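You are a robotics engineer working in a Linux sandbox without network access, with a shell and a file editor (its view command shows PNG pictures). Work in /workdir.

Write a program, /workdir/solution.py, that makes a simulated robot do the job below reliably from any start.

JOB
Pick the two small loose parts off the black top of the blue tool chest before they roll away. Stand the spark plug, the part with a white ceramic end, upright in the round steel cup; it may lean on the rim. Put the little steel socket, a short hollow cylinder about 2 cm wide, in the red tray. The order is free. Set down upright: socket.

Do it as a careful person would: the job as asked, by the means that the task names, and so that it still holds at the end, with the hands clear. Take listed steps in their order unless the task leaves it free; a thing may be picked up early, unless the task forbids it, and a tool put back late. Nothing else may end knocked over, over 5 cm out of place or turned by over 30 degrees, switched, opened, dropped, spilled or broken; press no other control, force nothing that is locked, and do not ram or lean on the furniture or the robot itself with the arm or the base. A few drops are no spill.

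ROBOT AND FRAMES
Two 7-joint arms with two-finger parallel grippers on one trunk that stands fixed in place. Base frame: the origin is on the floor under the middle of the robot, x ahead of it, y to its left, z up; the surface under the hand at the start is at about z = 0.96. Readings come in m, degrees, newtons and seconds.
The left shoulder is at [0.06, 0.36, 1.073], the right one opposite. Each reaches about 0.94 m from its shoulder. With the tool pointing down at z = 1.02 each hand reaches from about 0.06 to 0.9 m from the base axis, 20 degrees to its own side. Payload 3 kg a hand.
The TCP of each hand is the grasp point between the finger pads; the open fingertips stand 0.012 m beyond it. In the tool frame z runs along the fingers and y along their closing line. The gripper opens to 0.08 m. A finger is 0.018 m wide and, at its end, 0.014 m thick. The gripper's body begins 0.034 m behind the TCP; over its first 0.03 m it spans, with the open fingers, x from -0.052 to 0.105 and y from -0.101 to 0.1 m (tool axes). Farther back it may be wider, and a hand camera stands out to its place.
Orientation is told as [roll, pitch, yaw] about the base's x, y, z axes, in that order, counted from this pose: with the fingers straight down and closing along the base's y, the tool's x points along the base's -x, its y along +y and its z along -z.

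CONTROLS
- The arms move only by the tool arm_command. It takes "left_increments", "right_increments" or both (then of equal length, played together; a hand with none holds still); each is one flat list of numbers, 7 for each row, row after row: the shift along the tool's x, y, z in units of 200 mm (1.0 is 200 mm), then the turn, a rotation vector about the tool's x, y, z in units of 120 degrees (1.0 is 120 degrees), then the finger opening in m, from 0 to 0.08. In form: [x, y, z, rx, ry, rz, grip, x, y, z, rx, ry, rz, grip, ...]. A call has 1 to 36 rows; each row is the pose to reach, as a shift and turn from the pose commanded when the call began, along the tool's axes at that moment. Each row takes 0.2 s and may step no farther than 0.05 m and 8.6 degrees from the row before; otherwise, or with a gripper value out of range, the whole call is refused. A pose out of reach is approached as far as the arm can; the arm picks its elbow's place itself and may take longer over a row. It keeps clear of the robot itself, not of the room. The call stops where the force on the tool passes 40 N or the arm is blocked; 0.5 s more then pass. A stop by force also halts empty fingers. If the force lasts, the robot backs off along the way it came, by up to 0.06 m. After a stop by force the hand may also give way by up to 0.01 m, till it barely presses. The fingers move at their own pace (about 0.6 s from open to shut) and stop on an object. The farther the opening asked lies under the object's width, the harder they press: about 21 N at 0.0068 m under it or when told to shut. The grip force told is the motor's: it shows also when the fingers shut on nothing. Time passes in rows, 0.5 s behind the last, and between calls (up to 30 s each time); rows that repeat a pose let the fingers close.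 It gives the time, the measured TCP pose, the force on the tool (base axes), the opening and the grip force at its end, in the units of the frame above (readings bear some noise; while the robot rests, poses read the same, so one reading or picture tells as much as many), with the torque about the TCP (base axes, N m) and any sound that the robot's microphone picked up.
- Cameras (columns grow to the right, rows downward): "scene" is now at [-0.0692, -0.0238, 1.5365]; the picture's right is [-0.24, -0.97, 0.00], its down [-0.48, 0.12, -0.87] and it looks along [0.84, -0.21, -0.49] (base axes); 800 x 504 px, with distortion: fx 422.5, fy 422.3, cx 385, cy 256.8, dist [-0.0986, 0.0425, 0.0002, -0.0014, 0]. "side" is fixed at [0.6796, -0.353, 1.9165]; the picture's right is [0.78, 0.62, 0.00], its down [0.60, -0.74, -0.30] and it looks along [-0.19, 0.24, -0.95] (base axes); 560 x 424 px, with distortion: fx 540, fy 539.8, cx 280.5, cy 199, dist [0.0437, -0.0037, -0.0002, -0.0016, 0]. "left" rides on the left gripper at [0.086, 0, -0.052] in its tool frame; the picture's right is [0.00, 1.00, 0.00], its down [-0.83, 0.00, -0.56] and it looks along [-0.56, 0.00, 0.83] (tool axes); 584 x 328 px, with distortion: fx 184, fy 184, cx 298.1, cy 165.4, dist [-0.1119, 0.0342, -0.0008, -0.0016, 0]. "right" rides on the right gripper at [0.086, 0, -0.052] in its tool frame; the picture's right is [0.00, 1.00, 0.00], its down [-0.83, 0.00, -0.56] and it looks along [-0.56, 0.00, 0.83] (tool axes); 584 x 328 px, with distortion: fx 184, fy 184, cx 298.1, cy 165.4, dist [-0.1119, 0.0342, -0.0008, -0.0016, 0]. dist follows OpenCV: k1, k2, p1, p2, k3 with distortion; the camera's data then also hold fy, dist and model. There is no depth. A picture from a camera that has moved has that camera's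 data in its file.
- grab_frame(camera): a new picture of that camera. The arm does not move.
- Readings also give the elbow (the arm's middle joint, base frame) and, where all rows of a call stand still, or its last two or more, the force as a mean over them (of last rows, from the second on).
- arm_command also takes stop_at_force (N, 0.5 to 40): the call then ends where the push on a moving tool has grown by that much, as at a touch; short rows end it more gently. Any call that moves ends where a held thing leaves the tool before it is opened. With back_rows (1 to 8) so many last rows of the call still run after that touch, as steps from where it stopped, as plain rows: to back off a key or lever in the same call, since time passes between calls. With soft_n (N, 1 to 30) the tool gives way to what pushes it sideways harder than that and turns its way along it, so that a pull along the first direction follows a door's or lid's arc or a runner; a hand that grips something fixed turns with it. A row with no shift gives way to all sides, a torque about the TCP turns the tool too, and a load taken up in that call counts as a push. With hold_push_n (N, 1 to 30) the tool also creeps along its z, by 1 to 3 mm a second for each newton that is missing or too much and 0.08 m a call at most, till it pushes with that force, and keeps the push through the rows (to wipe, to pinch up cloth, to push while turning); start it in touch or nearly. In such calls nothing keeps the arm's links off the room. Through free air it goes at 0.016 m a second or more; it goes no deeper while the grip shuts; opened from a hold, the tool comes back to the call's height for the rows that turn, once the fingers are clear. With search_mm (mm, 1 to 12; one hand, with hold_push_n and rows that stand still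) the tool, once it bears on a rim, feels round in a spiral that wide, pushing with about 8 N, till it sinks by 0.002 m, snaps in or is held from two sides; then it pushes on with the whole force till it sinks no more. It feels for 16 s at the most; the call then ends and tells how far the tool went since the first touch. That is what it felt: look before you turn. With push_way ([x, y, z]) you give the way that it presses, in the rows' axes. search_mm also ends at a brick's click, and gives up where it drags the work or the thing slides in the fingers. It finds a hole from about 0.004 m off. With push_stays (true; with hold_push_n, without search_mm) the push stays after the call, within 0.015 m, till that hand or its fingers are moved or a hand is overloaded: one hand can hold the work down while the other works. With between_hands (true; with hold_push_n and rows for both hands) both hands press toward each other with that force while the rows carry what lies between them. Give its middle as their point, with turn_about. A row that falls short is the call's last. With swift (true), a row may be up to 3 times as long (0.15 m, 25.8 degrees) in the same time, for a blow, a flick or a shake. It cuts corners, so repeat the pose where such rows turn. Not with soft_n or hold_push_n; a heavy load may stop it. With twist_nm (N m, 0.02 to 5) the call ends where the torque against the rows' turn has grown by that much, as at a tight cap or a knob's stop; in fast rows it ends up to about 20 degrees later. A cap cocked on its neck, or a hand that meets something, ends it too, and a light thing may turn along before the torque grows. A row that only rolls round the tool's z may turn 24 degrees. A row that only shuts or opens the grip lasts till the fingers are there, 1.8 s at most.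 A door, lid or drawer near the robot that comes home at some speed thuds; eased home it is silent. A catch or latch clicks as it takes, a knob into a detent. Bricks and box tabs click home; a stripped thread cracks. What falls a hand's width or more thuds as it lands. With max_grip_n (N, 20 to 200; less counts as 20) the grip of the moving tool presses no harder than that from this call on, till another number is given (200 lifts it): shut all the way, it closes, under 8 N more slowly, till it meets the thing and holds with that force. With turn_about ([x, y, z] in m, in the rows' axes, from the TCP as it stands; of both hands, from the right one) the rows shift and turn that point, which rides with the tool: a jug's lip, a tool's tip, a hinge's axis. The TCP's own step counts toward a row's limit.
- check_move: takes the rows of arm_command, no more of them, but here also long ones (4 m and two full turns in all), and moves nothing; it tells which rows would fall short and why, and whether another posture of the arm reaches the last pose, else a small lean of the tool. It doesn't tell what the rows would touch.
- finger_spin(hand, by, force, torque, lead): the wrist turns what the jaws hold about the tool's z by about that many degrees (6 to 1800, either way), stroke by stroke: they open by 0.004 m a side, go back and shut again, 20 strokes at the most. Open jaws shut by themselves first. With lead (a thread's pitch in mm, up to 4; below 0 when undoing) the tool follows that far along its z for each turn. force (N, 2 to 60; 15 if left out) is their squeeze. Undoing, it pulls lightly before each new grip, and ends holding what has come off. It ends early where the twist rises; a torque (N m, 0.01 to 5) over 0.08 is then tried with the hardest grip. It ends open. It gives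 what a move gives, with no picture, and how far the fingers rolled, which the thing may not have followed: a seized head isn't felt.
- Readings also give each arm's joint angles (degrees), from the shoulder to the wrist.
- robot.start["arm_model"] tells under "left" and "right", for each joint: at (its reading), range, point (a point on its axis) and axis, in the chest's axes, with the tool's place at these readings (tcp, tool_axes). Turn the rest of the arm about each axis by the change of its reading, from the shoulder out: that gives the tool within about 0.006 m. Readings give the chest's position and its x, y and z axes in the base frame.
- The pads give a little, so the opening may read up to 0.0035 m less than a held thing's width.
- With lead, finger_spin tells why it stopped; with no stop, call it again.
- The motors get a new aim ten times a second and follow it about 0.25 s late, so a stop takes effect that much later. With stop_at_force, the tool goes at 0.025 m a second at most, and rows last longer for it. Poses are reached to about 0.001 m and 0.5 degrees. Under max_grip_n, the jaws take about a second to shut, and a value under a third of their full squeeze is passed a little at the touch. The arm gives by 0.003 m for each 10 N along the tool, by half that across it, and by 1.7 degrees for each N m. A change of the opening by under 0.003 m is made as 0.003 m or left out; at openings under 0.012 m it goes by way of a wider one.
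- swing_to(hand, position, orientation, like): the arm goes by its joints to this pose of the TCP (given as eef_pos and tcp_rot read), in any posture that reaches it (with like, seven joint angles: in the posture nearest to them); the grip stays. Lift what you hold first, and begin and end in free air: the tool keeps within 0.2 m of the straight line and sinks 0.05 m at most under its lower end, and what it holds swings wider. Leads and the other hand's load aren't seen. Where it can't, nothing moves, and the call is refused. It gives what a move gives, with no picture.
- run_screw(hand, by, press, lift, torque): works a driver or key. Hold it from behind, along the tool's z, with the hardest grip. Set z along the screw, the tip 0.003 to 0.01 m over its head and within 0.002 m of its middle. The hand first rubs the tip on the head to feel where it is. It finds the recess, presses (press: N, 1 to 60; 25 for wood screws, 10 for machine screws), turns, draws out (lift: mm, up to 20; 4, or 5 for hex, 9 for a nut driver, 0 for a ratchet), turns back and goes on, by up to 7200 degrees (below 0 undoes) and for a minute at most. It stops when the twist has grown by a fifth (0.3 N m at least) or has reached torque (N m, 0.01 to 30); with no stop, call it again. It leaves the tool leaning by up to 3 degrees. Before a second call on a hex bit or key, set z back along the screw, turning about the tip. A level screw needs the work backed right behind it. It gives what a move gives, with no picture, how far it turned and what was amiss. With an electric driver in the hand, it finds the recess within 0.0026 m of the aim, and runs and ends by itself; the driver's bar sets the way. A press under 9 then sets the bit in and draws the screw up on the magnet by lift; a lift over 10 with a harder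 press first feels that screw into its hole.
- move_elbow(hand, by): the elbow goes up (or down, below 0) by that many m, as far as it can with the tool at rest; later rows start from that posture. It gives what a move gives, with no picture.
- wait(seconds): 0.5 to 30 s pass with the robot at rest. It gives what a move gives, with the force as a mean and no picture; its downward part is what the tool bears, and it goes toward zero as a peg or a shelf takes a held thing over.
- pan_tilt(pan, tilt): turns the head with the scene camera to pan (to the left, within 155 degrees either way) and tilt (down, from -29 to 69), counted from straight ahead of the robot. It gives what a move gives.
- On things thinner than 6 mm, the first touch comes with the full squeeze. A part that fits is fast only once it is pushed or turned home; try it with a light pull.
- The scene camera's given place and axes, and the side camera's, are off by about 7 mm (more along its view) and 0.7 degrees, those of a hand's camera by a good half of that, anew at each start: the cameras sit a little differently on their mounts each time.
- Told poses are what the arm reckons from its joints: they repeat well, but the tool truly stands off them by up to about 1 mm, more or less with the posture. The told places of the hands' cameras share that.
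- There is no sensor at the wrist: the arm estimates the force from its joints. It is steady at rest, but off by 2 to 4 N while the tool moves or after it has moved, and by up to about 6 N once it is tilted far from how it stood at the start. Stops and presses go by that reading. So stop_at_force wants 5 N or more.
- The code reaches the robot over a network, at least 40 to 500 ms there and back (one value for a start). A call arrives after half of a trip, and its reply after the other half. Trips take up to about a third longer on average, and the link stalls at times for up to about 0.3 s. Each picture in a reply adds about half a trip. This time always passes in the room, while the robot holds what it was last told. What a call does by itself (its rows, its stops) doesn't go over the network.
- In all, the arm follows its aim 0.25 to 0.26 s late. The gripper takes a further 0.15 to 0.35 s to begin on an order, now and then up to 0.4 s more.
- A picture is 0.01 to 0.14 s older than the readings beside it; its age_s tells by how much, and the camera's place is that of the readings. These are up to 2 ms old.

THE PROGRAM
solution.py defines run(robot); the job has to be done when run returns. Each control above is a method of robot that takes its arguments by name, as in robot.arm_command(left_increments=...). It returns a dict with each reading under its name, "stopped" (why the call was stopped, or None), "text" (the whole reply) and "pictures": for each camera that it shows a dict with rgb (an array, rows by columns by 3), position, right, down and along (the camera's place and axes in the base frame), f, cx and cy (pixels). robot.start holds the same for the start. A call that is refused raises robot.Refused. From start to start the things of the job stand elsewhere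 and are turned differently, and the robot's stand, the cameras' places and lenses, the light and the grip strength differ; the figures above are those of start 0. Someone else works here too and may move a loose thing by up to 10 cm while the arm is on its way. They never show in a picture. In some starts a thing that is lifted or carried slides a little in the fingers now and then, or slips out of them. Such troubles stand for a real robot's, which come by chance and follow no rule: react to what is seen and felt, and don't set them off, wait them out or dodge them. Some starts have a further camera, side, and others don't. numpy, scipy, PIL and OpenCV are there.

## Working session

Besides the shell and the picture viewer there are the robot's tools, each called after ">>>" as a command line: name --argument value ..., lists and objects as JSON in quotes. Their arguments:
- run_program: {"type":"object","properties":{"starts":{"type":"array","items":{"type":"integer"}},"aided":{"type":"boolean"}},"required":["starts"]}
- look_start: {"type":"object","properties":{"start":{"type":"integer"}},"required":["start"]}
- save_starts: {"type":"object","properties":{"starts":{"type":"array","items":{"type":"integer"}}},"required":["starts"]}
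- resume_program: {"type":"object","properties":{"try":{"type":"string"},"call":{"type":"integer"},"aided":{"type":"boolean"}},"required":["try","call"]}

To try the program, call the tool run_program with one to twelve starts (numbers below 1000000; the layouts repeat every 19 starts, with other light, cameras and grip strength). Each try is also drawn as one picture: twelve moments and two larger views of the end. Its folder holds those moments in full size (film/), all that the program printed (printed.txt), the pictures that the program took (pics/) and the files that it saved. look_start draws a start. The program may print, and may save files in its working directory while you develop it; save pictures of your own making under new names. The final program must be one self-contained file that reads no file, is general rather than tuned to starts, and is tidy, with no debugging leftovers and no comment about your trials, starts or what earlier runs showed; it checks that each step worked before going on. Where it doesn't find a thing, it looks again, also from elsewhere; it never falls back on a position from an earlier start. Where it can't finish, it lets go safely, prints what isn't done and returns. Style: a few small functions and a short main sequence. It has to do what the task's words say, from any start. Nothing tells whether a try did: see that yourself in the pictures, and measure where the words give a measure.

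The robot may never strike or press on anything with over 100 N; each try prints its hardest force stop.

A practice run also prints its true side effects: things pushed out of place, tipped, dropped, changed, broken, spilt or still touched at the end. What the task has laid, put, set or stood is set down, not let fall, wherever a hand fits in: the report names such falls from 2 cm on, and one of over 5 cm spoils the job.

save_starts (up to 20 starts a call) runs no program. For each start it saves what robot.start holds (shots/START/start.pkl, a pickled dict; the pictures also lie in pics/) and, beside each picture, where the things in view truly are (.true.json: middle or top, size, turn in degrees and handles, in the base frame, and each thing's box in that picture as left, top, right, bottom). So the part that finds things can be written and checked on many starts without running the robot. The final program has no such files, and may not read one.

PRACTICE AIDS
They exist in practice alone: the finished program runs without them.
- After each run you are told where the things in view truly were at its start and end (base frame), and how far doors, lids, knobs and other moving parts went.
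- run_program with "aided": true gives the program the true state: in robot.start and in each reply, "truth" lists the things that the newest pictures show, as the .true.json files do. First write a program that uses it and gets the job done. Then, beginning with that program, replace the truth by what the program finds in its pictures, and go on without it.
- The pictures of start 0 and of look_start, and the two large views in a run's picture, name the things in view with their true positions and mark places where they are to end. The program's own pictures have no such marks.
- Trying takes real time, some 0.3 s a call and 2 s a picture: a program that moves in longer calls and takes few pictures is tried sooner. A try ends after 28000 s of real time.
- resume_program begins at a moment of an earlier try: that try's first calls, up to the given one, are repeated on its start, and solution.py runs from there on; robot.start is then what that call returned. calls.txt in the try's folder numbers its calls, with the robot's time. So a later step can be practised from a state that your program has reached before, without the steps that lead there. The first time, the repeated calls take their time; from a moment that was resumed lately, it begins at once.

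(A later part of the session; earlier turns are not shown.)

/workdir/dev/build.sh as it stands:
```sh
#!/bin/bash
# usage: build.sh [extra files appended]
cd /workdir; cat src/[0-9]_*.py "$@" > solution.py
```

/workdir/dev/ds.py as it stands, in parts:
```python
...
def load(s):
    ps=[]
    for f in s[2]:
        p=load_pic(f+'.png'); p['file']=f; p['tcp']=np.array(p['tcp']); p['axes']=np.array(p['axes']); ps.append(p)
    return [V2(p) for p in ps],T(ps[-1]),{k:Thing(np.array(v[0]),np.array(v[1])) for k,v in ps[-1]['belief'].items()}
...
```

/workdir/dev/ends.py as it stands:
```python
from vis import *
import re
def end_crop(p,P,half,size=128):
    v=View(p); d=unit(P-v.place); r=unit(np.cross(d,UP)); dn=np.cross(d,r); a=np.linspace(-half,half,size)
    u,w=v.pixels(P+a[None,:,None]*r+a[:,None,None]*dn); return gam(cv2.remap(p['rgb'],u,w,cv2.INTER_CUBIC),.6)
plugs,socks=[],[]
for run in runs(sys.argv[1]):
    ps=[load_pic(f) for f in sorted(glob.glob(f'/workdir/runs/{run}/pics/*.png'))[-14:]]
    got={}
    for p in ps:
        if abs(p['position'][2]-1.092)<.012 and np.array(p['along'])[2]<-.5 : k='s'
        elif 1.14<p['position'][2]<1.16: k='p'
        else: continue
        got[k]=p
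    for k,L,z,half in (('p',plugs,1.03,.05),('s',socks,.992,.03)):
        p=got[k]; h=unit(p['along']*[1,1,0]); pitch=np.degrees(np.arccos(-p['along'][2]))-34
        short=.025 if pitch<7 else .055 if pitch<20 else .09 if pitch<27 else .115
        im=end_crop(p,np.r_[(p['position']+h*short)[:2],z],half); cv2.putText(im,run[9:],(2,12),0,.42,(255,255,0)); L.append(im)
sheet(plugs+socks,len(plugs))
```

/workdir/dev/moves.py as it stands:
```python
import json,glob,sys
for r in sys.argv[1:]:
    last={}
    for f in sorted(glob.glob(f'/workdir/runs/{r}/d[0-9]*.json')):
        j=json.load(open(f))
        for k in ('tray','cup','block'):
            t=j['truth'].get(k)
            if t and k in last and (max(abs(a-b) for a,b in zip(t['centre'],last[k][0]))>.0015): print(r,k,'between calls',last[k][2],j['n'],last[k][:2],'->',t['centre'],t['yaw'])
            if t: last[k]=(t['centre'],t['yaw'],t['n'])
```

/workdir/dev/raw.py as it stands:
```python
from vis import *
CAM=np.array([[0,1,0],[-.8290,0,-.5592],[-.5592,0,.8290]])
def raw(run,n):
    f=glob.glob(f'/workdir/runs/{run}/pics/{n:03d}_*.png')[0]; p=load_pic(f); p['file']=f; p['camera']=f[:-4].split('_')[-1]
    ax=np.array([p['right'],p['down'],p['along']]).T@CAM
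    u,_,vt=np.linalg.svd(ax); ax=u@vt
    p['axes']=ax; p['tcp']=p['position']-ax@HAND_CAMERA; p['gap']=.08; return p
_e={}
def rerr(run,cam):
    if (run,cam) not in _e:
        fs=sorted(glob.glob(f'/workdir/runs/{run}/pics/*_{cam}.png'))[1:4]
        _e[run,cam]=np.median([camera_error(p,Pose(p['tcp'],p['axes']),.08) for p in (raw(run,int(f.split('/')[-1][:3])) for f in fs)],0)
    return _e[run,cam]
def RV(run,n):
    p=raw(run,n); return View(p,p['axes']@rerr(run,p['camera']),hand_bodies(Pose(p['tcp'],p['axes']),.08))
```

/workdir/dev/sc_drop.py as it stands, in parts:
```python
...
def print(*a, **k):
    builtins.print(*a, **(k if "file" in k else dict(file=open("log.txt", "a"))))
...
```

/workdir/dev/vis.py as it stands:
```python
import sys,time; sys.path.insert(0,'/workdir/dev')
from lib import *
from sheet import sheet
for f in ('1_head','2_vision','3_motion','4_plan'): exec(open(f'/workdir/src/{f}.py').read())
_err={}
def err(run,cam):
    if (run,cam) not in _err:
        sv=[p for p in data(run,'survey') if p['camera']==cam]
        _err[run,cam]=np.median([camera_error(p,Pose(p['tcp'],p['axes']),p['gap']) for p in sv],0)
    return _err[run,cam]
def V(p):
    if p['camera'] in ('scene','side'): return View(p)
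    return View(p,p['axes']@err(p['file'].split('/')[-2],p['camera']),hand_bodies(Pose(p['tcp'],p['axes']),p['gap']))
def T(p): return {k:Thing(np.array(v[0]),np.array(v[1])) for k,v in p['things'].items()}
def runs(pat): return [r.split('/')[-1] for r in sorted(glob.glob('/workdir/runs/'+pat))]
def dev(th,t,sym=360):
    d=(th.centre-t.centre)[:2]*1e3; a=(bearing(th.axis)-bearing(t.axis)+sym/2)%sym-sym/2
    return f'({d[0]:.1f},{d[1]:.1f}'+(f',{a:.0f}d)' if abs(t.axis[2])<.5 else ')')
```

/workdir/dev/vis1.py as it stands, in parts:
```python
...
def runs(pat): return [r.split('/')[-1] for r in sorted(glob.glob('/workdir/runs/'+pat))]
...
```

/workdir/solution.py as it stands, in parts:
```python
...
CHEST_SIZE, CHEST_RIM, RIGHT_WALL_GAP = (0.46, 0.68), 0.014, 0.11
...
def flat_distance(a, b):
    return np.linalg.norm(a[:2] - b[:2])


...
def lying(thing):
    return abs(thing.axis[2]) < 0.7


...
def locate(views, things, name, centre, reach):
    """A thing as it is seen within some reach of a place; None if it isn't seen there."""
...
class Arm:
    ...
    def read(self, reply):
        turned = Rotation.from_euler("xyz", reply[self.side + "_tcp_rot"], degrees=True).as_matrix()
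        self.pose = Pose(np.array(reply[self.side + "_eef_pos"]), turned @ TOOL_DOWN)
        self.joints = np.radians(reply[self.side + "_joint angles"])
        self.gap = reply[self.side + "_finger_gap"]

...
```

>>> resume_program --try "runs/031_start2" --call 34 --aided true

```text
start 2: the program ran to its end; ended at 259 s after 67 calls; force stops 0; side effects: none; picture: runs/034_start2/film.png
truly, at the start (base frame, m): spark plug middle [0.669, -0.3, 0.969], turned 90.0 degrees; steel cup middle [0.696, -0.161, 0.99], turned 164.0 degrees; three-eighths drive socket middle [0.815, -0.164, 0.974], turned 168.0 degrees; red tray middle [0.566, 0.127, 0.971], turned -5.0 degrees; top tool chest drawer middle [0.569, -0.1, 0.872], slid to 0.0 (shut 0.0, open 0.375)
truly, at the end (base frame, m): spark plug middle [0.696, -0.16, 1.005], turned 172.0 degrees; steel cup middle [0.696, -0.161, 0.99], turned 164.0 degrees; three-eighths drive socket middle [0.567, 0.124, 0.978], turned -123.0 degrees; red tray middle [0.566, 0.127, 0.971], turned -5.0 degrees
truly, parts that move: top tool chest drawer slides from 0 (shut) to 375 (open) mm: 0 at the start, 0 to 0 on the way, 0 at the end; second tool chest drawer slides from 0 (shut) to 375 (open) mm: 0 at the start, 0 to 0 on the way, 0 at the end; third tool chest drawer slides from 0 (shut) to 375 (open) mm: 0 at the start, 0 to 0 on the way, 0 at the end; fourth tool chest drawer slides from 0 (shut) to 375 (open) mm: 0 at the start, 0 to 0 on the way, 0 at the end
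The plug stands in the cup and the socket in the tray.
```

>>> resume_program --try "runs/028_start116" --call 31 --aided true

```text
start 116: the program ran to its end; ended at 513 s after 172 calls; force stops 0; side effects: none; picture: runs/035_start116/film.png
truly, at the start (base frame, m): spark plug middle [0.669, -0.3, 0.969], turned 90.0 degrees; steel cup middle [0.696, -0.161, 0.99], turned 164.0 degrees; three-eighths drive socket middle [0.815, -0.164, 0.974], turned 168.0 degrees; red tray middle [0.566, 0.127, 0.971], turned -5.0 degrees
truly, at the end (base frame, m): spark plug middle [0.701, -0.166, 1.005], turned 97.0 degrees; steel cup middle [0.695, -0.164, 0.99], turned 165.0 degrees; three-eighths drive socket middle [0.564, 0.131, 0.978], turned -100.0 degrees; red tray middle [0.566, 0.127, 0.971], turned -5.0 degrees
truly, parts that move: top tool chest drawer slides from 0 (shut) to 375 (open) mm: 0 at the start, 0 to 0 on the way, 0 at the end; second tool chest drawer slides from 0 (shut) to 375 (open) mm: 0 at the start, 0 to 0 on the way, 0 at the end; third tool chest drawer slides from 0 (shut) to 375 (open) mm: 0 at the start, 0 to 0 on the way, 0 at the end; fourth tool chest drawer slides from 0 (shut) to 375 (open) mm: 0 at the start, 0 to 0 on the way, 0 at the end
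Looking again: there is no safe way to take the socket
Looking again: the socket is not where it was
Looking again: the socket is not in the fingers
The plug stands in the cup and the socket in the tray.
```

```bash
cd /workdir/runs; grep -E "survey|plan_move|inspect s|Looking" 035_start116/log.txt | sed -E 's/; plug \[.*//' | cut -c1-140 | head -24; python - <<'E'
import json,glob
last=None
for f in sorted(glob.glob('035_start116/d*.json')):
    j=json.load(open(f)); c=j['truth']['cup']['centre']
    if c!=last: print(j['n'],j['tag'],j['holds'],c); last=c
E
```

```text
22 106.9 survey socket [0.714, -0.115, 0.969] [0.6, -0.8, -0.0] true [0.711, -0.117, 0.968] tilt 90
22 106.9 plan_move RAISED Setback('there is no safe way to take the socket')
42 152.2 survey socket [0.713, -0.114, 0.969] [0.7, -0.8, -0.0] true [0.711, -0.117, 0.968] tilt 90
42 152.2 plan_move socket right at [0.709, -0.118, 0.982] open 0.040 yaw 65 tilt 22 to [0.654, -0.066, 0.96] [-1.0, 0.0, 0.0] cpu 11.9
65 210.7 survey socket [0.713, -0.115, 0.969] [0.7, -0.8, -0.0] true [0.711, -0.117, 0.968] tilt 90
65 210.7 plan_move socket right at [0.709, -0.119, 0.982] open 0.040 yaw 65 tilt 22 to [0.654, -0.066, 0.96] [-1.0, 0.0, 0.0] cpu 10.7
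79 259.5 inspect socket [0.658, -0.061, 0.969] [-0.2, -1.0, -0.0] true [0.657, -0.062, 0.968] tilt 90; cpu 0.1
79 259.5 plan_move socket right at [0.652, -0.06, 0.975] open 0.052 yaw 169 tilt 15 to [0.654, -0.066, 0.96] [-1.0, 0.0, 0.0] cpu 2.0
107 320.5 survey socket [0.653, -0.131, 0.969] [-0.8, -0.6, -0.0] true [0.655, -0.136, 0.969] tilt 90
110 331.4 inspect socket [0.656, -0.135, 0.969] [-0.9, -0.5, -0.0] true [0.655, -0.136, 0.969] tilt 90; cpu 0.1
110 331.4 plan_move socket right at [0.651, -0.126, 0.975] open 0.038 yaw 120 tilt 15 to [0.614, -0.106, 0.96] [-1.0, 0.0, 0.0] cpu 2.2
112 339.0 plan_move socket right at [0.648, -0.128, 0.975] open 0.038 yaw -46 tilt 15 to [0.614, -0.066, 0.96] [-1.0, 0.0, 0.0] cpu 4.5
126 381.9 inspect socket [0.612, -0.071, 0.969] [-1.0, 0.1, -0.0] true [0.611, -0.071, 0.969] tilt 90; cpu 0.1
126 381.9 plan_move socket right at [0.607, -0.07, 0.976] open 0.042 yaw 174 tilt 45 to [0.568, 0.13, 0.964] [0.0, 0.0, 1.0] cpu 0.2
141 425.5 inspect socket [0.564, 0.131, 0.978] [0.0, 0.0, 1.0] true [0.564, 0.131, 0.978] tilt 0; cpu 0.2
141 425.5 plan_move plug right at [0.645, -0.301, 0.973] open 0.041 yaw 0 tilt 0 to [0.655, -0.306, 0.96] [0.0, -1.0, 0.0] cpu 1.3
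154 461.5 plan_move plug right at [0.656, -0.329, 0.976] open 0.042 yaw -91 tilt 40 to [0.693, -0.163, 0.964] [0.0, 0.0, 1.0] cpu 0.1
172 512.5 inspect socket [0.565, 0.132, 0.978] [0.0, 0.0, 1.0] true [0.564, 0.131, 0.978] tilt 0; cpu 0.1
6 tour None [0.696, -0.161, 0.99]
78 inspect None [0.694, -0.163, 0.99]
125 inspect None [0.695, -0.164, 0.99]
```

```bash
cd /workdir; dev/build.sh; cp solution.py old/solution_v2.py; md5sum solution.py; wc -l solution.py; awk 'length>120' solution.py | wc -l; python -m pyflakes solution.py 2>&1 | head -3; grep -cE "truth|open\(|STATE|Spy" solution.py; sed -n '/^def grasps/,/^def span/p;/^def run/,$p' solution.py
```

```text
845d4e157ba04fa1db0cd5fced0de74e  solution.py
995 solution.py
0
python3.13: No module named pyflakes
0
def grasps(name, thing, to_stand, cramped):
    """Ways to take a part, the best first. To stand a lying one up, the hand leans over its top end."""
    reach = LENGTH[name] / 2 - min(0.014, LENGTH[name] / 4)
    if not lying(thing):
        pitches = (0, -10, -20, 10, -30, -40) if standing(thing) else (-25, -30, -20)
        heights = (reach, LENGTH[name] / 2 + 0.0075) if cramped else [reach]  # The fingertips alone will do.
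        return [Pose(thing.centre + UP * height, tool_axes(yaw, pitch))
                for height, pitch, yaw in product(heights, pitches, YAWS)]
    rolls, skews, pitches = (0, 10, -10, 16, -16) if cramped else [0], (0, 22, -22), (0, -15, 15, -30)
    if to_stand:
        ways = product([0], [0], (45, 40, 35, 30, 25), [reach - 0.002 * (name == "socket")], [0])
    elif name == "socket":
        ways = product(rolls, skews, pitches, (0, 0.006, -0.006) + (0.01, -0.01) * cramped, (0, 180, 90, -90))
    else:
        ways = product(rolls, skews, pitches, (0.012, -0.025, 0.025), (0, 180))
    poses = []
    for roll, skew, pitch, shift, side in ways:
        axes = tool_axes(bearing(thing.axis) + side + skew, pitch, roll)
        height = 0.0015 + np.abs(axes[2]) @ (0.009, 0.026, 0.012) - RADIUS[name]  # The fingers just clear the mat.
        poses.append(Pose(thing.centre + heading(bearing(thing.axis) + side % 180) * shift + UP * height, axes))
    return poses


def span(name, thing, grasp):
def run(robot):
    cell = Cell(robot)
    for attempt in range(16):
        order = ("plug", "socket") if attempt // 4 % 2 else ("socket", "plug")  # One may be in the other's way.
        order = sorted(order, key=lambda name: not cell.holder(name))
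        try:
            survey(cell)
            for name in order:
                bring_home(cell, name)
            if inspect(cell, order[0]):
                print("The plug stands in the cup and the socket in the tray.")
                return
        except (Setback, robot.Refused) as trouble:
            print("Looking again:", trouble)
    give_up(cell)
```

>>> run_program --starts '[119,120,121,122,123,124,125,126,127,128]'

```text
start 119: the program ran to its end; ended at 168 s after 65 calls; force stops 0; side effects: none; picture: runs/036_start119/film.png
truly, at the start (base frame, m): spark plug middle [0.719, -0.3, 0.969], turned 90.0 degrees; steel cup middle [0.882, -0.178, 0.99], turned 65.0 degrees; three-eighths drive socket middle [0.763, -0.204, 0.974], turned -9.0 degrees; red tray middle [0.7, 0.06, 0.971], turned 86.0 degrees; sanding block middle [0.858, -0.07, 0.971], turned 90.0 degrees
truly, at the end (base frame, m): spark plug middle [0.883, -0.176, 1.005], turned 81.0 degrees; steel cup middle [0.882, -0.178, 0.99], turned 65.0 degrees; three-eighths drive socket middle [0.701, 0.061, 0.978], turned -7.0 degrees; red tray middle [0.7, 0.06, 0.971], turned 86.0 degrees
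truly, parts that move: top tool chest drawer slides from 0 (shut) to 375 (open) mm: 0 at the start, 0 to 0 on the way, 0 at the end; second tool chest drawer slides from 0 (shut) to 375 (open) mm: 0 at the start, 0 to 0 on the way, 0 at the end; third tool chest drawer slides from 0 (shut) to 375 (open) mm: 0 at the start, 0 to 0 on the way, 0 at the end; fourth tool chest drawer slides from 0 (shut) to 375 (open) mm: 0 at the start, 0 to 0 on the way, 0 at the end
The plug stands in the cup and the socket in the tray.

start 120: the program ran to its end; ended at 283 s after 119 calls; force stops 0; side effects: none; picture: runs/036_start120/film.png
truly, at the start (base frame, m): spark plug middle [0.669, -0.35, 0.969], turned 90.0 degrees; steel cup middle [0.733, -0.228, 0.99], turned 97.0 degrees; three-eighths drive socket middle [0.678, -0.159, 0.974], turned 5.0 degrees; red tray middle [0.515, -0.067, 0.971], turned -75.0 degrees; sanding block middle [0.808, -0.12, 0.971], turned 90.0 degrees; top tool chest drawer middle [0.569, -0.15, 0.872], slid to 0.0 (shut 0.0, open 0.375)
truly, at the end (base frame, m): spark plug middle [0.732, -0.228, 1.005], turned 80.0 degrees; steel cup middle [0.734, -0.228, 0.99], turned 98.0 degrees; three-eighths drive socket middle [0.512, -0.072, 0.978], turned -125.0 degrees; red tray middle [0.515, -0.067, 0.971], turned -75.0 degrees; cam bearing cap middle [0.43, 0.58, 0.891], turned 75.0 degrees; cam bearing cap middle [0.485, 0.58, 0.891], turned 89.0 degrees; cam bearing cap middle [0.54, 0.58, 0.891], turned 103.0 degrees
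truly, parts that move: top tool chest drawer slides from 0 (shut) to 375 (open) mm: 0 at the start, 0 to 0 on the way, 0 at the end; second tool chest drawer slides from 0 (shut) to 375 (open) mm: 0 at the start, 0 to 0 on the way, 0 at the end; third tool chest drawer slides from 0 (shut) to 375 (open) mm: 0 at the start, 0 to 0 on the way, 0 at the end; fourth tool chest drawer slides from 0 (shut) to 375 (open) mm: 0 at the start, 0 to 0 on the way, 0 at the end
Looking again: the socket is not in the fingers
The plug stands in the cup and the socket in the tray.

start 121: the program ran to its end; ended at 185 s after 77 calls; force stops 0; side effects: none; picture: runs/036_start121/film.png
truly, at the start (base frame, m): spark plug middle [0.669, -0.35, 0.969], turned 90.0 degrees; steel cup middle [0.648, -0.22, 0.99], turned 90.0 degrees; three-eighths drive socket middle [0.64, -0.288, 0.974], turned 5.0 degrees; red tray middle [0.589, -0.042, 0.971], turned -86.0 degrees
truly, at the end (base frame, m): spark plug middle [0.675, -0.172, 1.005], turned 154.0 degrees; steel cup middle [0.677, -0.171, 0.99], turned 90.0 degrees; three-eighths drive socket middle [0.588, -0.044, 0.978], turned -40.0 degrees; red tray middle [0.589, -0.041, 0.971], turned -86.0 degrees; cam bearing cap middle [0.43, 0.58, 0.891], turned 75.0 degrees; cam bearing cap middle [0.485, 0.58, 0.891], turned 89.0 degrees; cam bearing cap middle [0.54, 0.58, 0.891], turned 103.0 degrees
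truly, parts that move: top tool chest drawer slides from 0 (shut) to 375 (open) mm: 0 at the start, 0 to 0 on the way, 0 at the end; second tool chest drawer slides from 0 (shut) to 375 (open) mm: 0 at the start, 0 to 0 on the way, 0 at the end; third tool chest drawer slides from 0 (shut) to 375 (open) mm: 0 at the start, 0 to 0 on the way, 0 at the end; fourth tool chest drawer slides from 0 (shut) to 375 (open) mm: 0 at the start, 0 to 0 on the way, 0 at the end
Looking again: the cup is not where it was
The plug stands in the cup and the socket in the tray.

start 122: the program ran to its end; ended at 126 s after 53 calls; force stops 0; side effects: none; picture: runs/036_start122/film.png
truly, at the start (base frame, m): spark plug middle [0.619, -0.3, 0.969], turned 90.0 degrees; steel cup middle [0.434, -0.15, 0.99], turned 51.0 degrees; three-eighths drive socket middle [0.519, -0.117, 0.974], turned -108.0 degrees; red tray middle [0.694, 0.05, 0.971], turned -172.0 degrees; sanding block middle [0.758, -0.07, 0.971], turned 90.0 degrees
truly, at the end (base frame, m): spark plug middle [0.435, -0.155, 1.005], turned -159.0 degrees; steel cup middle [0.434, -0.15, 0.99], turned 51.0 degrees; three-eighths drive socket middle [0.694, 0.049, 0.978], turned -95.0 degrees; red tray middle [0.694, 0.05, 0.971], turned -172.0 degrees
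truly, parts that move: top tool chest drawer slides from 0 (shut) to 375 (open) mm: 0 at the start, 0 to 0 on the way, 0 at the end; second tool chest drawer slides from 0 (shut) to 375 (open) mm: 0 at the start, 0 to 0 on the way, 0 at the end; third tool chest drawer slides from 0 (shut) to 375 (open) mm: 0 at the start, 0 to 0 on the way, 0 at the end; fourth tool chest drawer slides from 0 (shut) to 375 (open) mm: 0 at the start, 0 to 0 on the way, 0 at the end
The plug stands in the cup and the socket in the tray.

start 123: the program ran to its end; ended at 130 s after 51 calls; force stops 0; side effects: none; picture: runs/036_start123/film.png
truly, at the start (base frame, m): spark plug middle [0.669, -0.3, 0.969], turned 90.0 degrees; steel cup middle [0.546, -0.16, 0.99], turned 33.0 degrees; three-eighths drive socket middle [0.747, -0.019, 0.974], turned 57.0 degrees; red tray middle [0.538, 0.145, 0.971], turned 111.0 degrees
truly, at the end (base frame, m): spark plug middle [0.544, -0.161, 1.005], turned 169.0 degrees; steel cup middle [0.546, -0.16, 0.99], turned 33.0 degrees; three-eighths drive socket middle [0.54, 0.146, 0.978], turned 59.0 degrees; red tray middle [0.538, 0.145, 0.971], turned 111.0 degrees
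truly, parts that move: top tool chest drawer slides from 0 (shut) to 375 (open) mm: 0 at the start, 0 to 0 on the way, 0 at the end; second tool chest drawer slides from 0 (shut) to 375 (open) mm: 0 at the start, 0 to 0 on the way, 0 at the end; third tool chest drawer slides from 0 (shut) to 375 (open) mm: 0 at the start, 0 to 0 on the way, 0 at the end; fourth tool chest drawer slides from 0 (shut) to 375 (open) mm: 0 at the start, 0 to 0 on the way, 0 at the end
The plug stands in the cup and the socket in the tray.

start 124: the program ran to its end; ended at 183 s after 77 calls; force stops 0; side effects: none; picture: runs/036_start124/film.png
truly, at the start (base frame, m): spark plug middle [0.669, -0.3, 0.969], turned 90.0 degrees; steel cup middle [0.809, -0.188, 0.99], turned 107.0 degrees; three-eighths drive socket middle [0.709, -0.002, 0.974], turned -27.0 degrees; red tray middle [0.645, 0.148, 0.971], turned 109.0 degrees
truly, at the end (base frame, m): spark plug middle [0.809, -0.19, 1.005], turned 83.0 degrees; steel cup middle [0.809, -0.188, 0.99], turned 107.0 degrees; three-eighths drive socket middle [0.645, 0.147, 0.978], turned -5.0 degrees; red tray middle [0.645, 0.148, 0.971], turned 109.0 degrees
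truly, parts that move: top tool chest drawer slides from 0 (shut) to 375 (open) mm: 0 at the start, 0 to 0 on the way, 0 at the end; second tool chest drawer slides from 0 (shut) to 375 (open) mm: 0 at the start, 0 to 0 on the way, 0 at the end; third tool chest drawer slides from 0 (shut) to 375 (open) mm: 0 at the start, 0 to 0 on the way, 0 at the end; fourth tool chest drawer slides from 0 (shut) to 375 (open) mm: 0 at the start, 0 to 0 on the way, 0 at the end
Looking again: the socket is not where it was
The plug stands in the cup and the socket in the tray.

start 125: the program ran to its end; ended at 178 s after 73 calls; force stops 0; side effects: none; picture: runs/036_start125/film.png
truly, at the start (base frame, m): spark plug middle [0.669, -0.3, 0.969], turned 90.0 degrees; steel cup middle [0.603, -0.165, 0.99], turned 30.0 degrees; three-eighths drive socket middle [0.803, -0.192, 0.974], turned 87.0 degrees; red tray middle [0.544, 0.133, 0.971], turned -83.0 degrees; sanding block middle [0.808, -0.07, 0.971], turned 90.0 degrees; top tool chest drawer middle [0.569, -0.1, 0.872], slid to 0.0 (shut 0.0, open 0.375)
truly, at the end (base frame, m): spark plug middle [0.603, -0.164, 1.005], turned 158.0 degrees; steel cup middle [0.603, -0.165, 0.99], turned 30.0 degrees; three-eighths drive socket middle [0.547, 0.135, 0.978], turned 91.0 degrees; red tray middle [0.544, 0.133, 0.971], turned -83.0 degrees
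truly, parts that move: top tool chest drawer slides from 0 (shut) to 375 (open) mm: 0 at the start, 0 to 0 on the way, 0 at the end; second tool chest drawer slides from 0 (shut) to 375 (open) mm: 0 at the start, 0 to 0 on the way, 0 at the end; third tool chest drawer slides from 0 (shut) to 375 (open) mm: 0 at the start, 0 to 0 on the way, 0 at the end; fourth tool chest drawer slides from 0 (shut) to 375 (open) mm: 0 at the start, 0 to 0 on the way, 0 at the end
Looking again: the socket is not where it was
The plug stands in the cup and the socket in the tray.

start 126: the program ran to its end; ended at 157 s after 62 calls; force stops 0; side effects: none; picture: runs/036_start126/film.png
truly, at the start (base frame, m): spark plug middle [0.719, -0.3, 0.969], turned 90.0 degrees; steel cup middle [0.638, -0.153, 0.99], turned 166.0 degrees; three-eighths drive socket middle [0.524, -0.048, 0.974], turned -118.0 degrees; red tray middle [0.599, 0.085, 0.971], turned -60.0 degrees; sanding block middle [0.858, -0.07, 0.971], turned 90.0 degrees; top tool chest drawer middle [0.619, -0.1, 0.872], slid to 0.0 (shut 0.0, open 0.375)
truly, at the end (base frame, m): spark plug middle [0.635, -0.156, 1.005], turned 157.0 degrees; steel cup middle [0.638, -0.153, 0.99], turned 166.0 degrees; three-eighths drive socket middle [0.599, 0.083, 0.978], turned -120.0 degrees; red tray middle [0.599, 0.086, 0.971], turned -60.0 degrees
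truly, parts that move: top tool chest drawer slides from 0 (shut) to 375 (open) mm: 0 at the start, 0 to 0 on the way, 0 at the end; second tool chest drawer slides from 0 (shut) to 375 (open) mm: 0 at the start, 0 to 0 on the way, 0 at the end; third tool chest drawer slides from 0 (shut) to 375 (open) mm: 0 at the start, 0 to 0 on the way, 0 at the end; fourth tool chest drawer slides from 0 (shut) to 375 (open) mm: 0 at the start, 0 to 0 on the way, 0 at the end
The plug stands in the cup and the socket in the tray.

start 127: the program ran to its end; ended at 291 s after 132 calls; force stops 0; side effects: none; picture: runs/036_start127/film.png
truly, at the start (base frame, m): spark plug middle [0.619, -0.35, 0.969], turned 90.0 degrees; steel cup middle [0.633, -0.221, 0.99], turned -92.0 degrees; three-eighths drive socket middle [0.486, 0.086, 0.974], turned 104.0 degrees; red tray middle [0.542, -0.094, 0.971], turned 178.0 degrees; sanding block middle [0.758, -0.12, 0.971], turned 90.0 degrees; top tool chest drawer middle [0.519, -0.15, 0.872], slid to 0.0 (shut 0.0, open 0.375)
truly, at the end (base frame, m): spark plug middle [0.633, -0.221, 1.005], turned 94.0 degrees; steel cup middle [0.633, -0.221, 0.99], turned -93.0 degrees; three-eighths drive socket middle [0.539, -0.096, 0.978], turned 16.0 degrees; red tray middle [0.544, -0.096, 0.971], turned 179.0 degrees; cam bearing cap middle [0.435, 0.58, 0.891], turned 89.0 degrees; cam bearing cap middle [0.49, 0.58, 0.891], turned 103.0 degrees; cam bearing cap middle [0.38, 0.58, 0.891], turned 75.0 degrees; cam bearing cap middle [0.545, 0.58, 0.891], turned 87.0 degrees
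truly, parts that move: top tool chest drawer slides from 0 (shut) to 375 (open) mm: 0 at the start, 0 to 0 on the way, 0 at the end; second tool chest drawer slides from 0 (shut) to 375 (open) mm: 0 at the start, 0 to 0 on the way, 0 at the end; third tool chest drawer slides from 0 (shut) to 375 (open) mm: 0 at the start, 0 to 0 on the way, 0 at the end; fourth tool chest drawer slides from 0 (shut) to 375 (open) mm: 0 at the start, 0 to 0 on the way, 0 at the end
Looking again: the socket is not where it was
Looking again: the socket is not in the fingers
The plug stands in the cup and the socket in the tray.

start 128: the program ran to its end; ended at 191 s after 75 calls; force stops 0; side effects: none; picture: runs/036_start128/film.png
truly, at the start (base frame, m): spark plug middle [0.669, -0.35, 0.969], turned 90.0 degrees; steel cup middle [0.815, -0.23, 0.99], turned -43.0 degrees; three-eighths drive socket middle [0.525, -0.066, 0.974], turned 134.0 degrees; red tray middle [0.528, 0.114, 0.971], turned 3.0 degrees; top tool chest drawer middle [0.569, -0.15, 0.872], slid to 0.0 (shut 0.0, open 0.375)
truly, at the end (base frame, m): spark plug middle [0.817, -0.232, 1.005], turned 82.0 degrees; steel cup middle [0.815, -0.23, 0.99], turned -43.0 degrees; three-eighths drive socket middle [0.531, 0.115, 0.978], turned 120.0 degrees; red tray middle [0.528, 0.114, 0.971], turned 3.0 degrees; cam bearing cap middle [0.43, 0.58, 0.891], turned 75.0 degrees; cam bearing cap middle [0.485, 0.58, 0.891], turned 89.0 degrees; cam bearing cap middle [0.54, 0.58, 0.891], turned 103.0 degrees
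truly, parts that move: top tool chest drawer slides from 0 (shut) to 375 (open) mm: 0 at the start, 0 to 0 on the way, 0 at the end; second tool chest drawer slides from 0 (shut) to 375 (open) mm: 0 at the start, 0 to 0 on the way, 0 at the end; third tool chest drawer slides from 0 (shut) to 375 (open) mm: 0 at the start, 0 to 0 on the way, 0 at the end; fourth tool chest drawer slides from 0 (shut) to 375 (open) mm: 0 at the start, 0 to 0 on the way, 0 at the end
Looking again: the socket is not where it was
The plug stands in the cup and the socket in the tray.
```

```bash
cd /workdir; cd dev; OMP_NUM_THREADS=1 python ends.py '036*'; OMP_NUM_THREADS=1 python moves.py 036_start121 036_start124 036_start125 036_start127 036_start128 2>&1 | cut -c1-160 | head -14
```

```text
(no output)
```

View /workdir/dev/z.png

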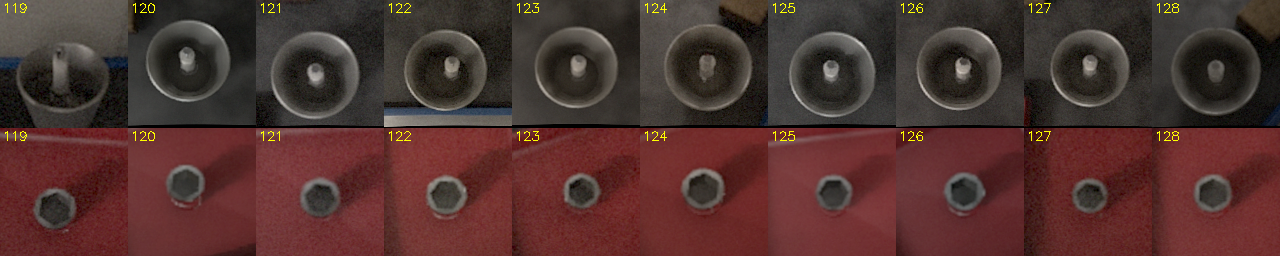

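>>> run_program --starts '[129,130,131,132,133,134,135,136,137]'

```text
start 129: the program ran to its end; ended at 124 s after 51 calls; force stops 0; side effects: none; picture: runs/037_start129/film.png
truly, at the start (base frame, m): spark plug middle [0.669, -0.3, 0.969], turned 90.0 degrees; steel cup middle [0.627, -0.169, 0.99], turned 133.0 degrees; three-eighths drive socket middle [0.518, 0.19, 0.974], turned -57.0 degrees; red tray middle [0.698, 0.107, 0.971], turned 65.0 degrees; top tool chest drawer middle [0.569, -0.1, 0.872], slid to 0.0 (shut 0.0, open 0.375)
truly, at the end (base frame, m): spark plug middle [0.627, -0.169, 1.005], turned 156.0 degrees; steel cup middle [0.627, -0.169, 0.99], turned 133.0 degrees; three-eighths drive socket middle [0.7, 0.108, 0.978], turned -60.0 degrees; red tray middle [0.698, 0.107, 0.971], turned 65.0 degrees
truly, parts that move: top tool chest drawer slides from 0 (shut) to 375 (open) mm: 0 at the start, 0 to 0 on the way, 0 at the end; second tool chest drawer slides from 0 (shut) to 375 (open) mm: 0 at the start, 0 to 0 on the way, 0 at the end; third tool chest drawer slides from 0 (shut) to 375 (open) mm: 0 at the start, 0 to 0 on the way, 0 at the end
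The plug stands in the cup and the socket in the tray.

start 130: the program ran to its end; ended at 198 s after 86 calls; force stops 0; side effects: none; picture: runs/037_start130/film.png
truly, at the start (base frame, m): spark plug middle [0.719, -0.3, 0.969], turned 90.0 degrees; steel cup middle [0.888, -0.195, 0.99], turned 48.0 degrees; three-eighths drive socket middle [0.556, -0.141, 0.974], turned 50.0 degrees; red tray middle [0.681, 0.071, 0.971], turned 140.0 degrees; top tool chest drawer middle [0.619, -0.1, 0.872], slid to 0.0 (shut 0.0, open 0.375)
truly, at the end (base frame, m): spark plug middle [0.887, -0.195, 1.005], turned 81.0 degrees; steel cup middle [0.888, -0.195, 0.99], turned 48.0 degrees; three-eighths drive socket middle [0.683, 0.071, 0.978], turned 60.0 degrees; red tray middle [0.681, 0.071, 0.971], turned 140.0 degrees
truly, parts that move: top tool chest drawer slides from 0 (shut) to 375 (open) mm: 0 at the start, 0 to 0 on the way, 0 at the end; second tool chest drawer slides from 0 (shut) to 375 (open) mm: 0 at the start, 0 to 0 on the way, 0 at the end; third tool chest drawer slides from 0 (shut) to 375 (open) mm: 0 at the start, 0 to 0 on the way, 0 at the end; fourth tool chest drawer slides from 0 (shut) to 375 (open) mm: 0 at the start, 0 to 0 on the way, 0 at the end
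Looking again: the socket is not where it was
The plug stands in the cup and the socket in the tray.

start 131: the program ran to its end; ended at 237 s after 106 calls; force stops 0; side effects: none; picture: runs/037_start131/film.png
truly, at the start (base frame, m): spark plug middle [0.669, -0.3, 0.969], turned 90.0 degrees; steel cup middle [0.748, -0.193, 0.99], turned -136.0 degrees; three-eighths drive socket middle [0.513, -0.064, 0.974], turned -152.0 degrees; red tray middle [0.698, 0.116, 0.971], turned 140.0 degrees
truly, at the end (base frame, m): spark plug middle [0.747, -0.194, 1.005], turned 95.0 degrees; steel cup middle [0.748, -0.193, 0.99], turned -136.0 degrees; three-eighths drive socket middle [0.701, 0.114, 0.978], turned -151.0 degrees; red tray middle [0.698, 0.116, 0.971], turned 140.0 degrees
truly, parts that move: top tool chest drawer slides from 0 (shut) to 375 (open) mm: 0 at the start, 0 to 0 on the way, 0 at the end; second tool chest drawer slides from 0 (shut) to 375 (open) mm: 0 at the start, 0 to 0 on the way, 0 at the end; third tool chest drawer slides from 0 (shut) to 375 (open) mm: 0 at the start, 0 to 0 on the way, 0 at the end; fourth tool chest drawer slides from 0 (shut) to 375 (open) mm: 0 at the start, 0 to 0 on the way, 0 at the end
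Looking again: the socket is not where it was
The plug stands in the cup and the socket in the tray.

start 132: the program ran to its end; ended at 160 s after 64 calls; force stops 0; side effects: none; picture: runs/037_start132/film.png
truly, at the start (base frame, m): spark plug middle [0.669, -0.3, 0.969], turned 90.0 degrees; steel cup middle [0.739, -0.191, 0.99], turned -122.0 degrees; three-eighths drive socket middle [0.56, 0.178, 0.974], turned -45.0 degrees; red tray middle [0.718, 0.145, 0.971], turned 110.0 degrees
truly, at the end (base frame, m): spark plug middle [0.738, -0.191, 1.005], turned 170.0 degrees; steel cup middle [0.739, -0.191, 0.99], turned -122.0 degrees; three-eighths drive socket middle [0.719, 0.147, 0.978], turned -60.0 degrees; red tray middle [0.719, 0.145, 0.971], turned 110.0 degrees
truly, parts that move: top tool chest drawer slides from 0 (shut) to 375 (open) mm: 0 at the start, 0 to 0 on the way, 0 at the end; second tool chest drawer slides from 0 (shut) to 375 (open) mm: 0 at the start, 0 to 0 on the way, 0 at the end; third tool chest drawer slides from 0 (shut) to 375 (open) mm: 0 at the start, 0 to 0 on the way, 0 at the end; fourth tool chest drawer slides from 0 (shut) to 375 (open) mm: 0 at the start, 0 to 0 on the way, 0 at the end
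The plug stands in the cup and the socket in the tray.

start 133: the program ran to its end; ended at 160 s after 76 calls; force stops 0; side effects: none; picture: runs/037_start133/film.png
truly, at the start (base frame, m): spark plug middle [0.619, -0.35, 0.969], turned 90.0 degrees; steel cup middle [0.749, -0.225, 0.99], turned 73.0 degrees; three-eighths drive socket middle [0.408, -0.209, 0.974], turned -17.0 degrees; red tray middle [0.603, 0.116, 0.971], turned 169.0 degrees; sanding block middle [0.758, -0.12, 0.971], turned 90.0 degrees; top tool chest drawer middle [0.519, -0.15, 0.872], slid to 0.0 (shut 0.0, open 0.375)
truly, at the end (base frame, m): spark plug middle [0.745, -0.224, 1.005], turned 96.0 degrees; steel cup middle [0.749, -0.225, 0.99], turned 73.0 degrees; three-eighths drive socket middle [0.603, 0.116, 0.978], turned -11.0 degrees; red tray middle [0.603, 0.116, 0.971], turned 169.0 degrees; cam bearing cap middle [0.435, 0.58, 0.891], turned 89.0 degrees; cam bearing cap middle [0.49, 0.58, 0.891], turned 103.0 degrees; cam bearing cap middle [0.38, 0.58, 0.891], turned 75.0 degrees; cam bearing cap middle [0.545, 0.58, 0.891], turned 87.0 degrees
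truly, parts that move: top tool chest drawer slides from 0 (shut) to 375 (open) mm: 0 at the start, 0 to 0 on the way, 0 at the end; second tool chest drawer slides from 0 (shut) to 375 (open) mm: 0 at the start, 0 to 0 on the way, 0 at the end; third tool chest drawer slides from 0 (shut) to 375 (open) mm: 0 at the start, 0 to 0 on the way, 0 at the end; fourth tool chest drawer slides from 0 (shut) to 375 (open) mm: 0 at the start, 0 to 0 on the way, 0 at the end
Looking again: the socket is not where it was
The plug stands in the cup and the socket in the tray.

start 134: the program ran to its end; ended at 198 s after 90 calls; force stops 0; side effects: none; picture: runs/037_start134/film.png
truly, at the start (base frame, m): spark plug middle [0.669, -0.35, 0.969], turned 90.0 degrees; steel cup middle [0.711, -0.237, 0.99], turned 98.0 degrees; three-eighths drive socket middle [0.639, 0.03, 0.974], turned 60.0 degrees; red tray middle [0.512, -0.008, 0.971], turned 87.0 degrees
truly, at the end (base frame, m): spark plug middle [0.715, -0.229, 1.005], turned 172.0 degrees; steel cup middle [0.711, -0.237, 0.99], turned 98.0 degrees; three-eighths drive socket middle [0.513, -0.009, 0.978], turned 60.0 degrees; red tray middle [0.512, -0.008, 0.971], turned 87.0 degrees; cam bearing cap middle [0.43, 0.58, 0.891], turned 75.0 degrees; cam bearing cap middle [0.485, 0.58, 0.891], turned 89.0 degrees; cam bearing cap middle [0.54, 0.58, 0.891], turned 103.0 degrees
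truly, parts that move: top tool chest drawer slides from 0 (shut) to 375 (open) mm: 0 at the start, 0 to 0 on the way, 0 at the end; second tool chest drawer slides from 0 (shut) to 375 (open) mm: 0 at the start, 0 to 0 on the way, 0 at the end; third tool chest drawer slides from 0 (shut) to 375 (open) mm: 0 at the start, 0 to 0 on the way, 0 at the end; fourth tool chest drawer slides from 0 (shut) to 375 (open) mm: 0 at the start, 0 to 0 on the way, 0 at the end
Looking again: the socket is not where it was
The plug stands in the cup and the socket in the tray.

start 135: the program ran to its end; ended at 117 s after 52 calls; force stops 0; side effects: none; picture: runs/037_start135/film.png
truly, at the start (base frame, m): spark plug middle [0.669, -0.3, 0.969], turned 90.0 degrees; steel cup middle [0.696, -0.161, 0.99], turned 164.0 degrees; three-eighths drive socket middle [0.815, -0.164, 0.974], turned 168.0 degrees; red tray middle [0.566, 0.127, 0.971], turned -5.0 degrees; top tool chest drawer middle [0.569, -0.1, 0.872], slid to 0.0 (shut 0.0, open 0.375)
truly, at the end (base frame, m): spark plug middle [0.697, -0.161, 1.005], turned 169.0 degrees; steel cup middle [0.696, -0.161, 0.99], turned 164.0 degrees; three-eighths drive socket middle [0.564, 0.128, 0.978], turned -165.0 degrees; red tray middle [0.566, 0.127, 0.971], turned -5.0 degrees
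truly, parts that move: top tool chest drawer slides from 0 (shut) to 375 (open) mm: 0 at the start, 0 to 0 on the way, 0 at the end; second tool chest drawer slides from 0 (shut) to 375 (open) mm: 0 at the start, 0 to 0 on the way, 0 at the end; third tool chest drawer slides from 0 (shut) to 375 (open) mm: 0 at the start, 0 to 0 on the way, 0 at the end
The plug stands in the cup and the socket in the tray.

start 136: the program ran to its end; ended at 250 s after 113 calls; force stops 0; side effects: none; picture: runs/037_start136/film.png
truly, at the start (base frame, m): spark plug middle [0.669, -0.3, 0.969], turned 90.0 degrees; steel cup middle [0.499, -0.151, 0.99], turned 174.0 degrees; three-eighths drive socket middle [0.738, 0.101, 0.974], turned -33.0 degrees; red tray middle [0.615, -0.087, 0.971], turned 81.0 degrees; top tool chest drawer middle [0.569, -0.1, 0.872], slid to 0.0 (shut 0.0, open 0.375)
truly, at the end (base frame, m): spark plug middle [0.501, -0.147, 1.005], turned -174.0 degrees; steel cup middle [0.499, -0.151, 0.99], turned 174.0 degrees; three-eighths drive socket middle [0.614, -0.084, 0.978], turned 23.0 degrees; red tray middle [0.615, -0.091, 0.971], turned 81.0 degrees
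truly, parts that move: top tool chest drawer slides from 0 (shut) to 375 (open) mm: 0 at the start, 0 to 0 on the way, 0 at the end; second tool chest drawer slides from 0 (shut) to 375 (open) mm: 0 at the start, 0 to 0 on the way, 0 at the end; third tool chest drawer slides from 0 (shut) to 375 (open) mm: 0 at the start, 0 to 0 on the way, 0 at the end; fourth tool chest drawer slides from 0 (shut) to 375 (open) mm: 0 at the start, 0 to 0 on the way, 0 at the end
Looking again: the socket is not in the fingers
Looking again: the socket is not in the fingers
The plug stands in the cup and the socket in the tray.

start 137: the program ran to its end; ended at 167 s after 74 calls; force stops 0; side effects: none; picture: runs/037_start137/film.png
truly, at the start (base frame, m): spark plug middle [0.669, -0.3, 0.969], turned 90.0 degrees; steel cup middle [0.619, -0.182, 0.99], turned 55.0 degrees; three-eighths drive socket middle [0.509, -0.241, 0.974], turned 39.0 degrees; red tray middle [0.646, 0.145, 0.971], turned -144.0 degrees; sanding block middle [0.808, -0.07, 0.971], turned 90.0 degrees
truly, at the end (base frame, m): spark plug middle [0.619, -0.184, 1.005], turned 154.0 degrees; steel cup middle [0.619, -0.182, 0.99], turned 55.0 degrees; three-eighths drive socket middle [0.647, 0.145, 0.978], turned 7.0 degrees; red tray middle [0.646, 0.145, 0.971], turned -144.0 degrees
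truly, parts that move: top tool chest drawer slides from 0 (shut) to 375 (open) mm: 0 at the start, 0 to 0 on the way, 0 at the end; second tool chest drawer slides from 0 (shut) to 375 (open) mm: 0 at the start, 0 to 0 on the way, 0 at the end; third tool chest drawer slides from 0 (shut) to 375 (open) mm: 0 at the start, 0 to 0 on the way, 0 at the end; fourth tool chest drawer slides from 0 (shut) to 375 (open) mm: 0 at the start, 0 to 0 on the way, 0 at the end
Looking again: the socket is not where it was
The plug stands in the cup and the socket in the tray.
```

```bash
cd /workdir; cd dev; export OMP_NUM_THREADS=1; python ends.py '037*'; cat > t36.py <<'E'
from raw import *
for run in runs('03[67]*'):
    if 'socket is not where it was' not in open(f'/workdir/runs/{run}/printed.txt').read(): continue
    ns=[int(f.split('/')[-1][:3]) for f in sorted(glob.glob(f'/workdir/runs/{run}/pics/*.png'))]; ns=[n for n in ns if n]
    high=[raw(run,n)['tcp'][2]>1.115 for n in ns]; groups=[]
    for n,h,p in zip(ns,high,[False]+high):
        if h and not p: groups.append([])
        if h: groups[-1].append(n)
    out=[]
    for g in [g for g in groups if len(g)>=6][:2]:
        vs=[RV(run,n) for n in g[:8]]; c=locate(vs,{},'chest',np.array([.67,-.12]),.08); th={'chest':c}
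        for name in ('tray','cup','plug','socket'):
            t=locate(vs,th,name,c.centre,np.divide(CHEST_SIZE,2)-.012)
            if t: th[name]=t
        out.append(th.get('socket'))
    print(run[9:],f'{flat_distance(out[0].centre,out[1].centre)*100:.1f} cm','lying' if lying(out[1]) else 'standing') if len(out)==2 and all(out) else print(run,out)
E
python t36.py; cd ..; md5sum solution.py old/solution_v2.py runs/037_start137/solution.py runs/036_start119/solution.py
```

```text
124 7.1 cm standing
125 7.2 cm standing
127 7.6 cm standing
128 9.2 cm standing
130 6.6 cm standing
037_start131 [Thing(centre=array([ 0.51219582, -0.06590257,  0.974     ]), axis=array([0., 0., 1.])), None]
133 7.3 cm standing
134 8.6 cm standing
137 6.5 cm standing
845d4e157ba04fa1db0cd5fced0de74e  solution.py
845d4e157ba04fa1db0cd5fced0de74e  old/solution_v2.py
845d4e157ba04fa1db0cd5fced0de74e  runs/037_start137/solution.py
845d4e157ba04fa1db0cd5fced0de74e  runs/036_start119/solution.py
```

View /workdir/dev/z.png

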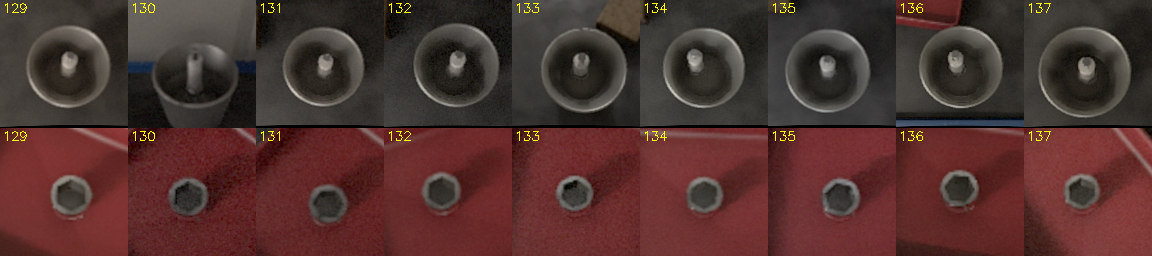

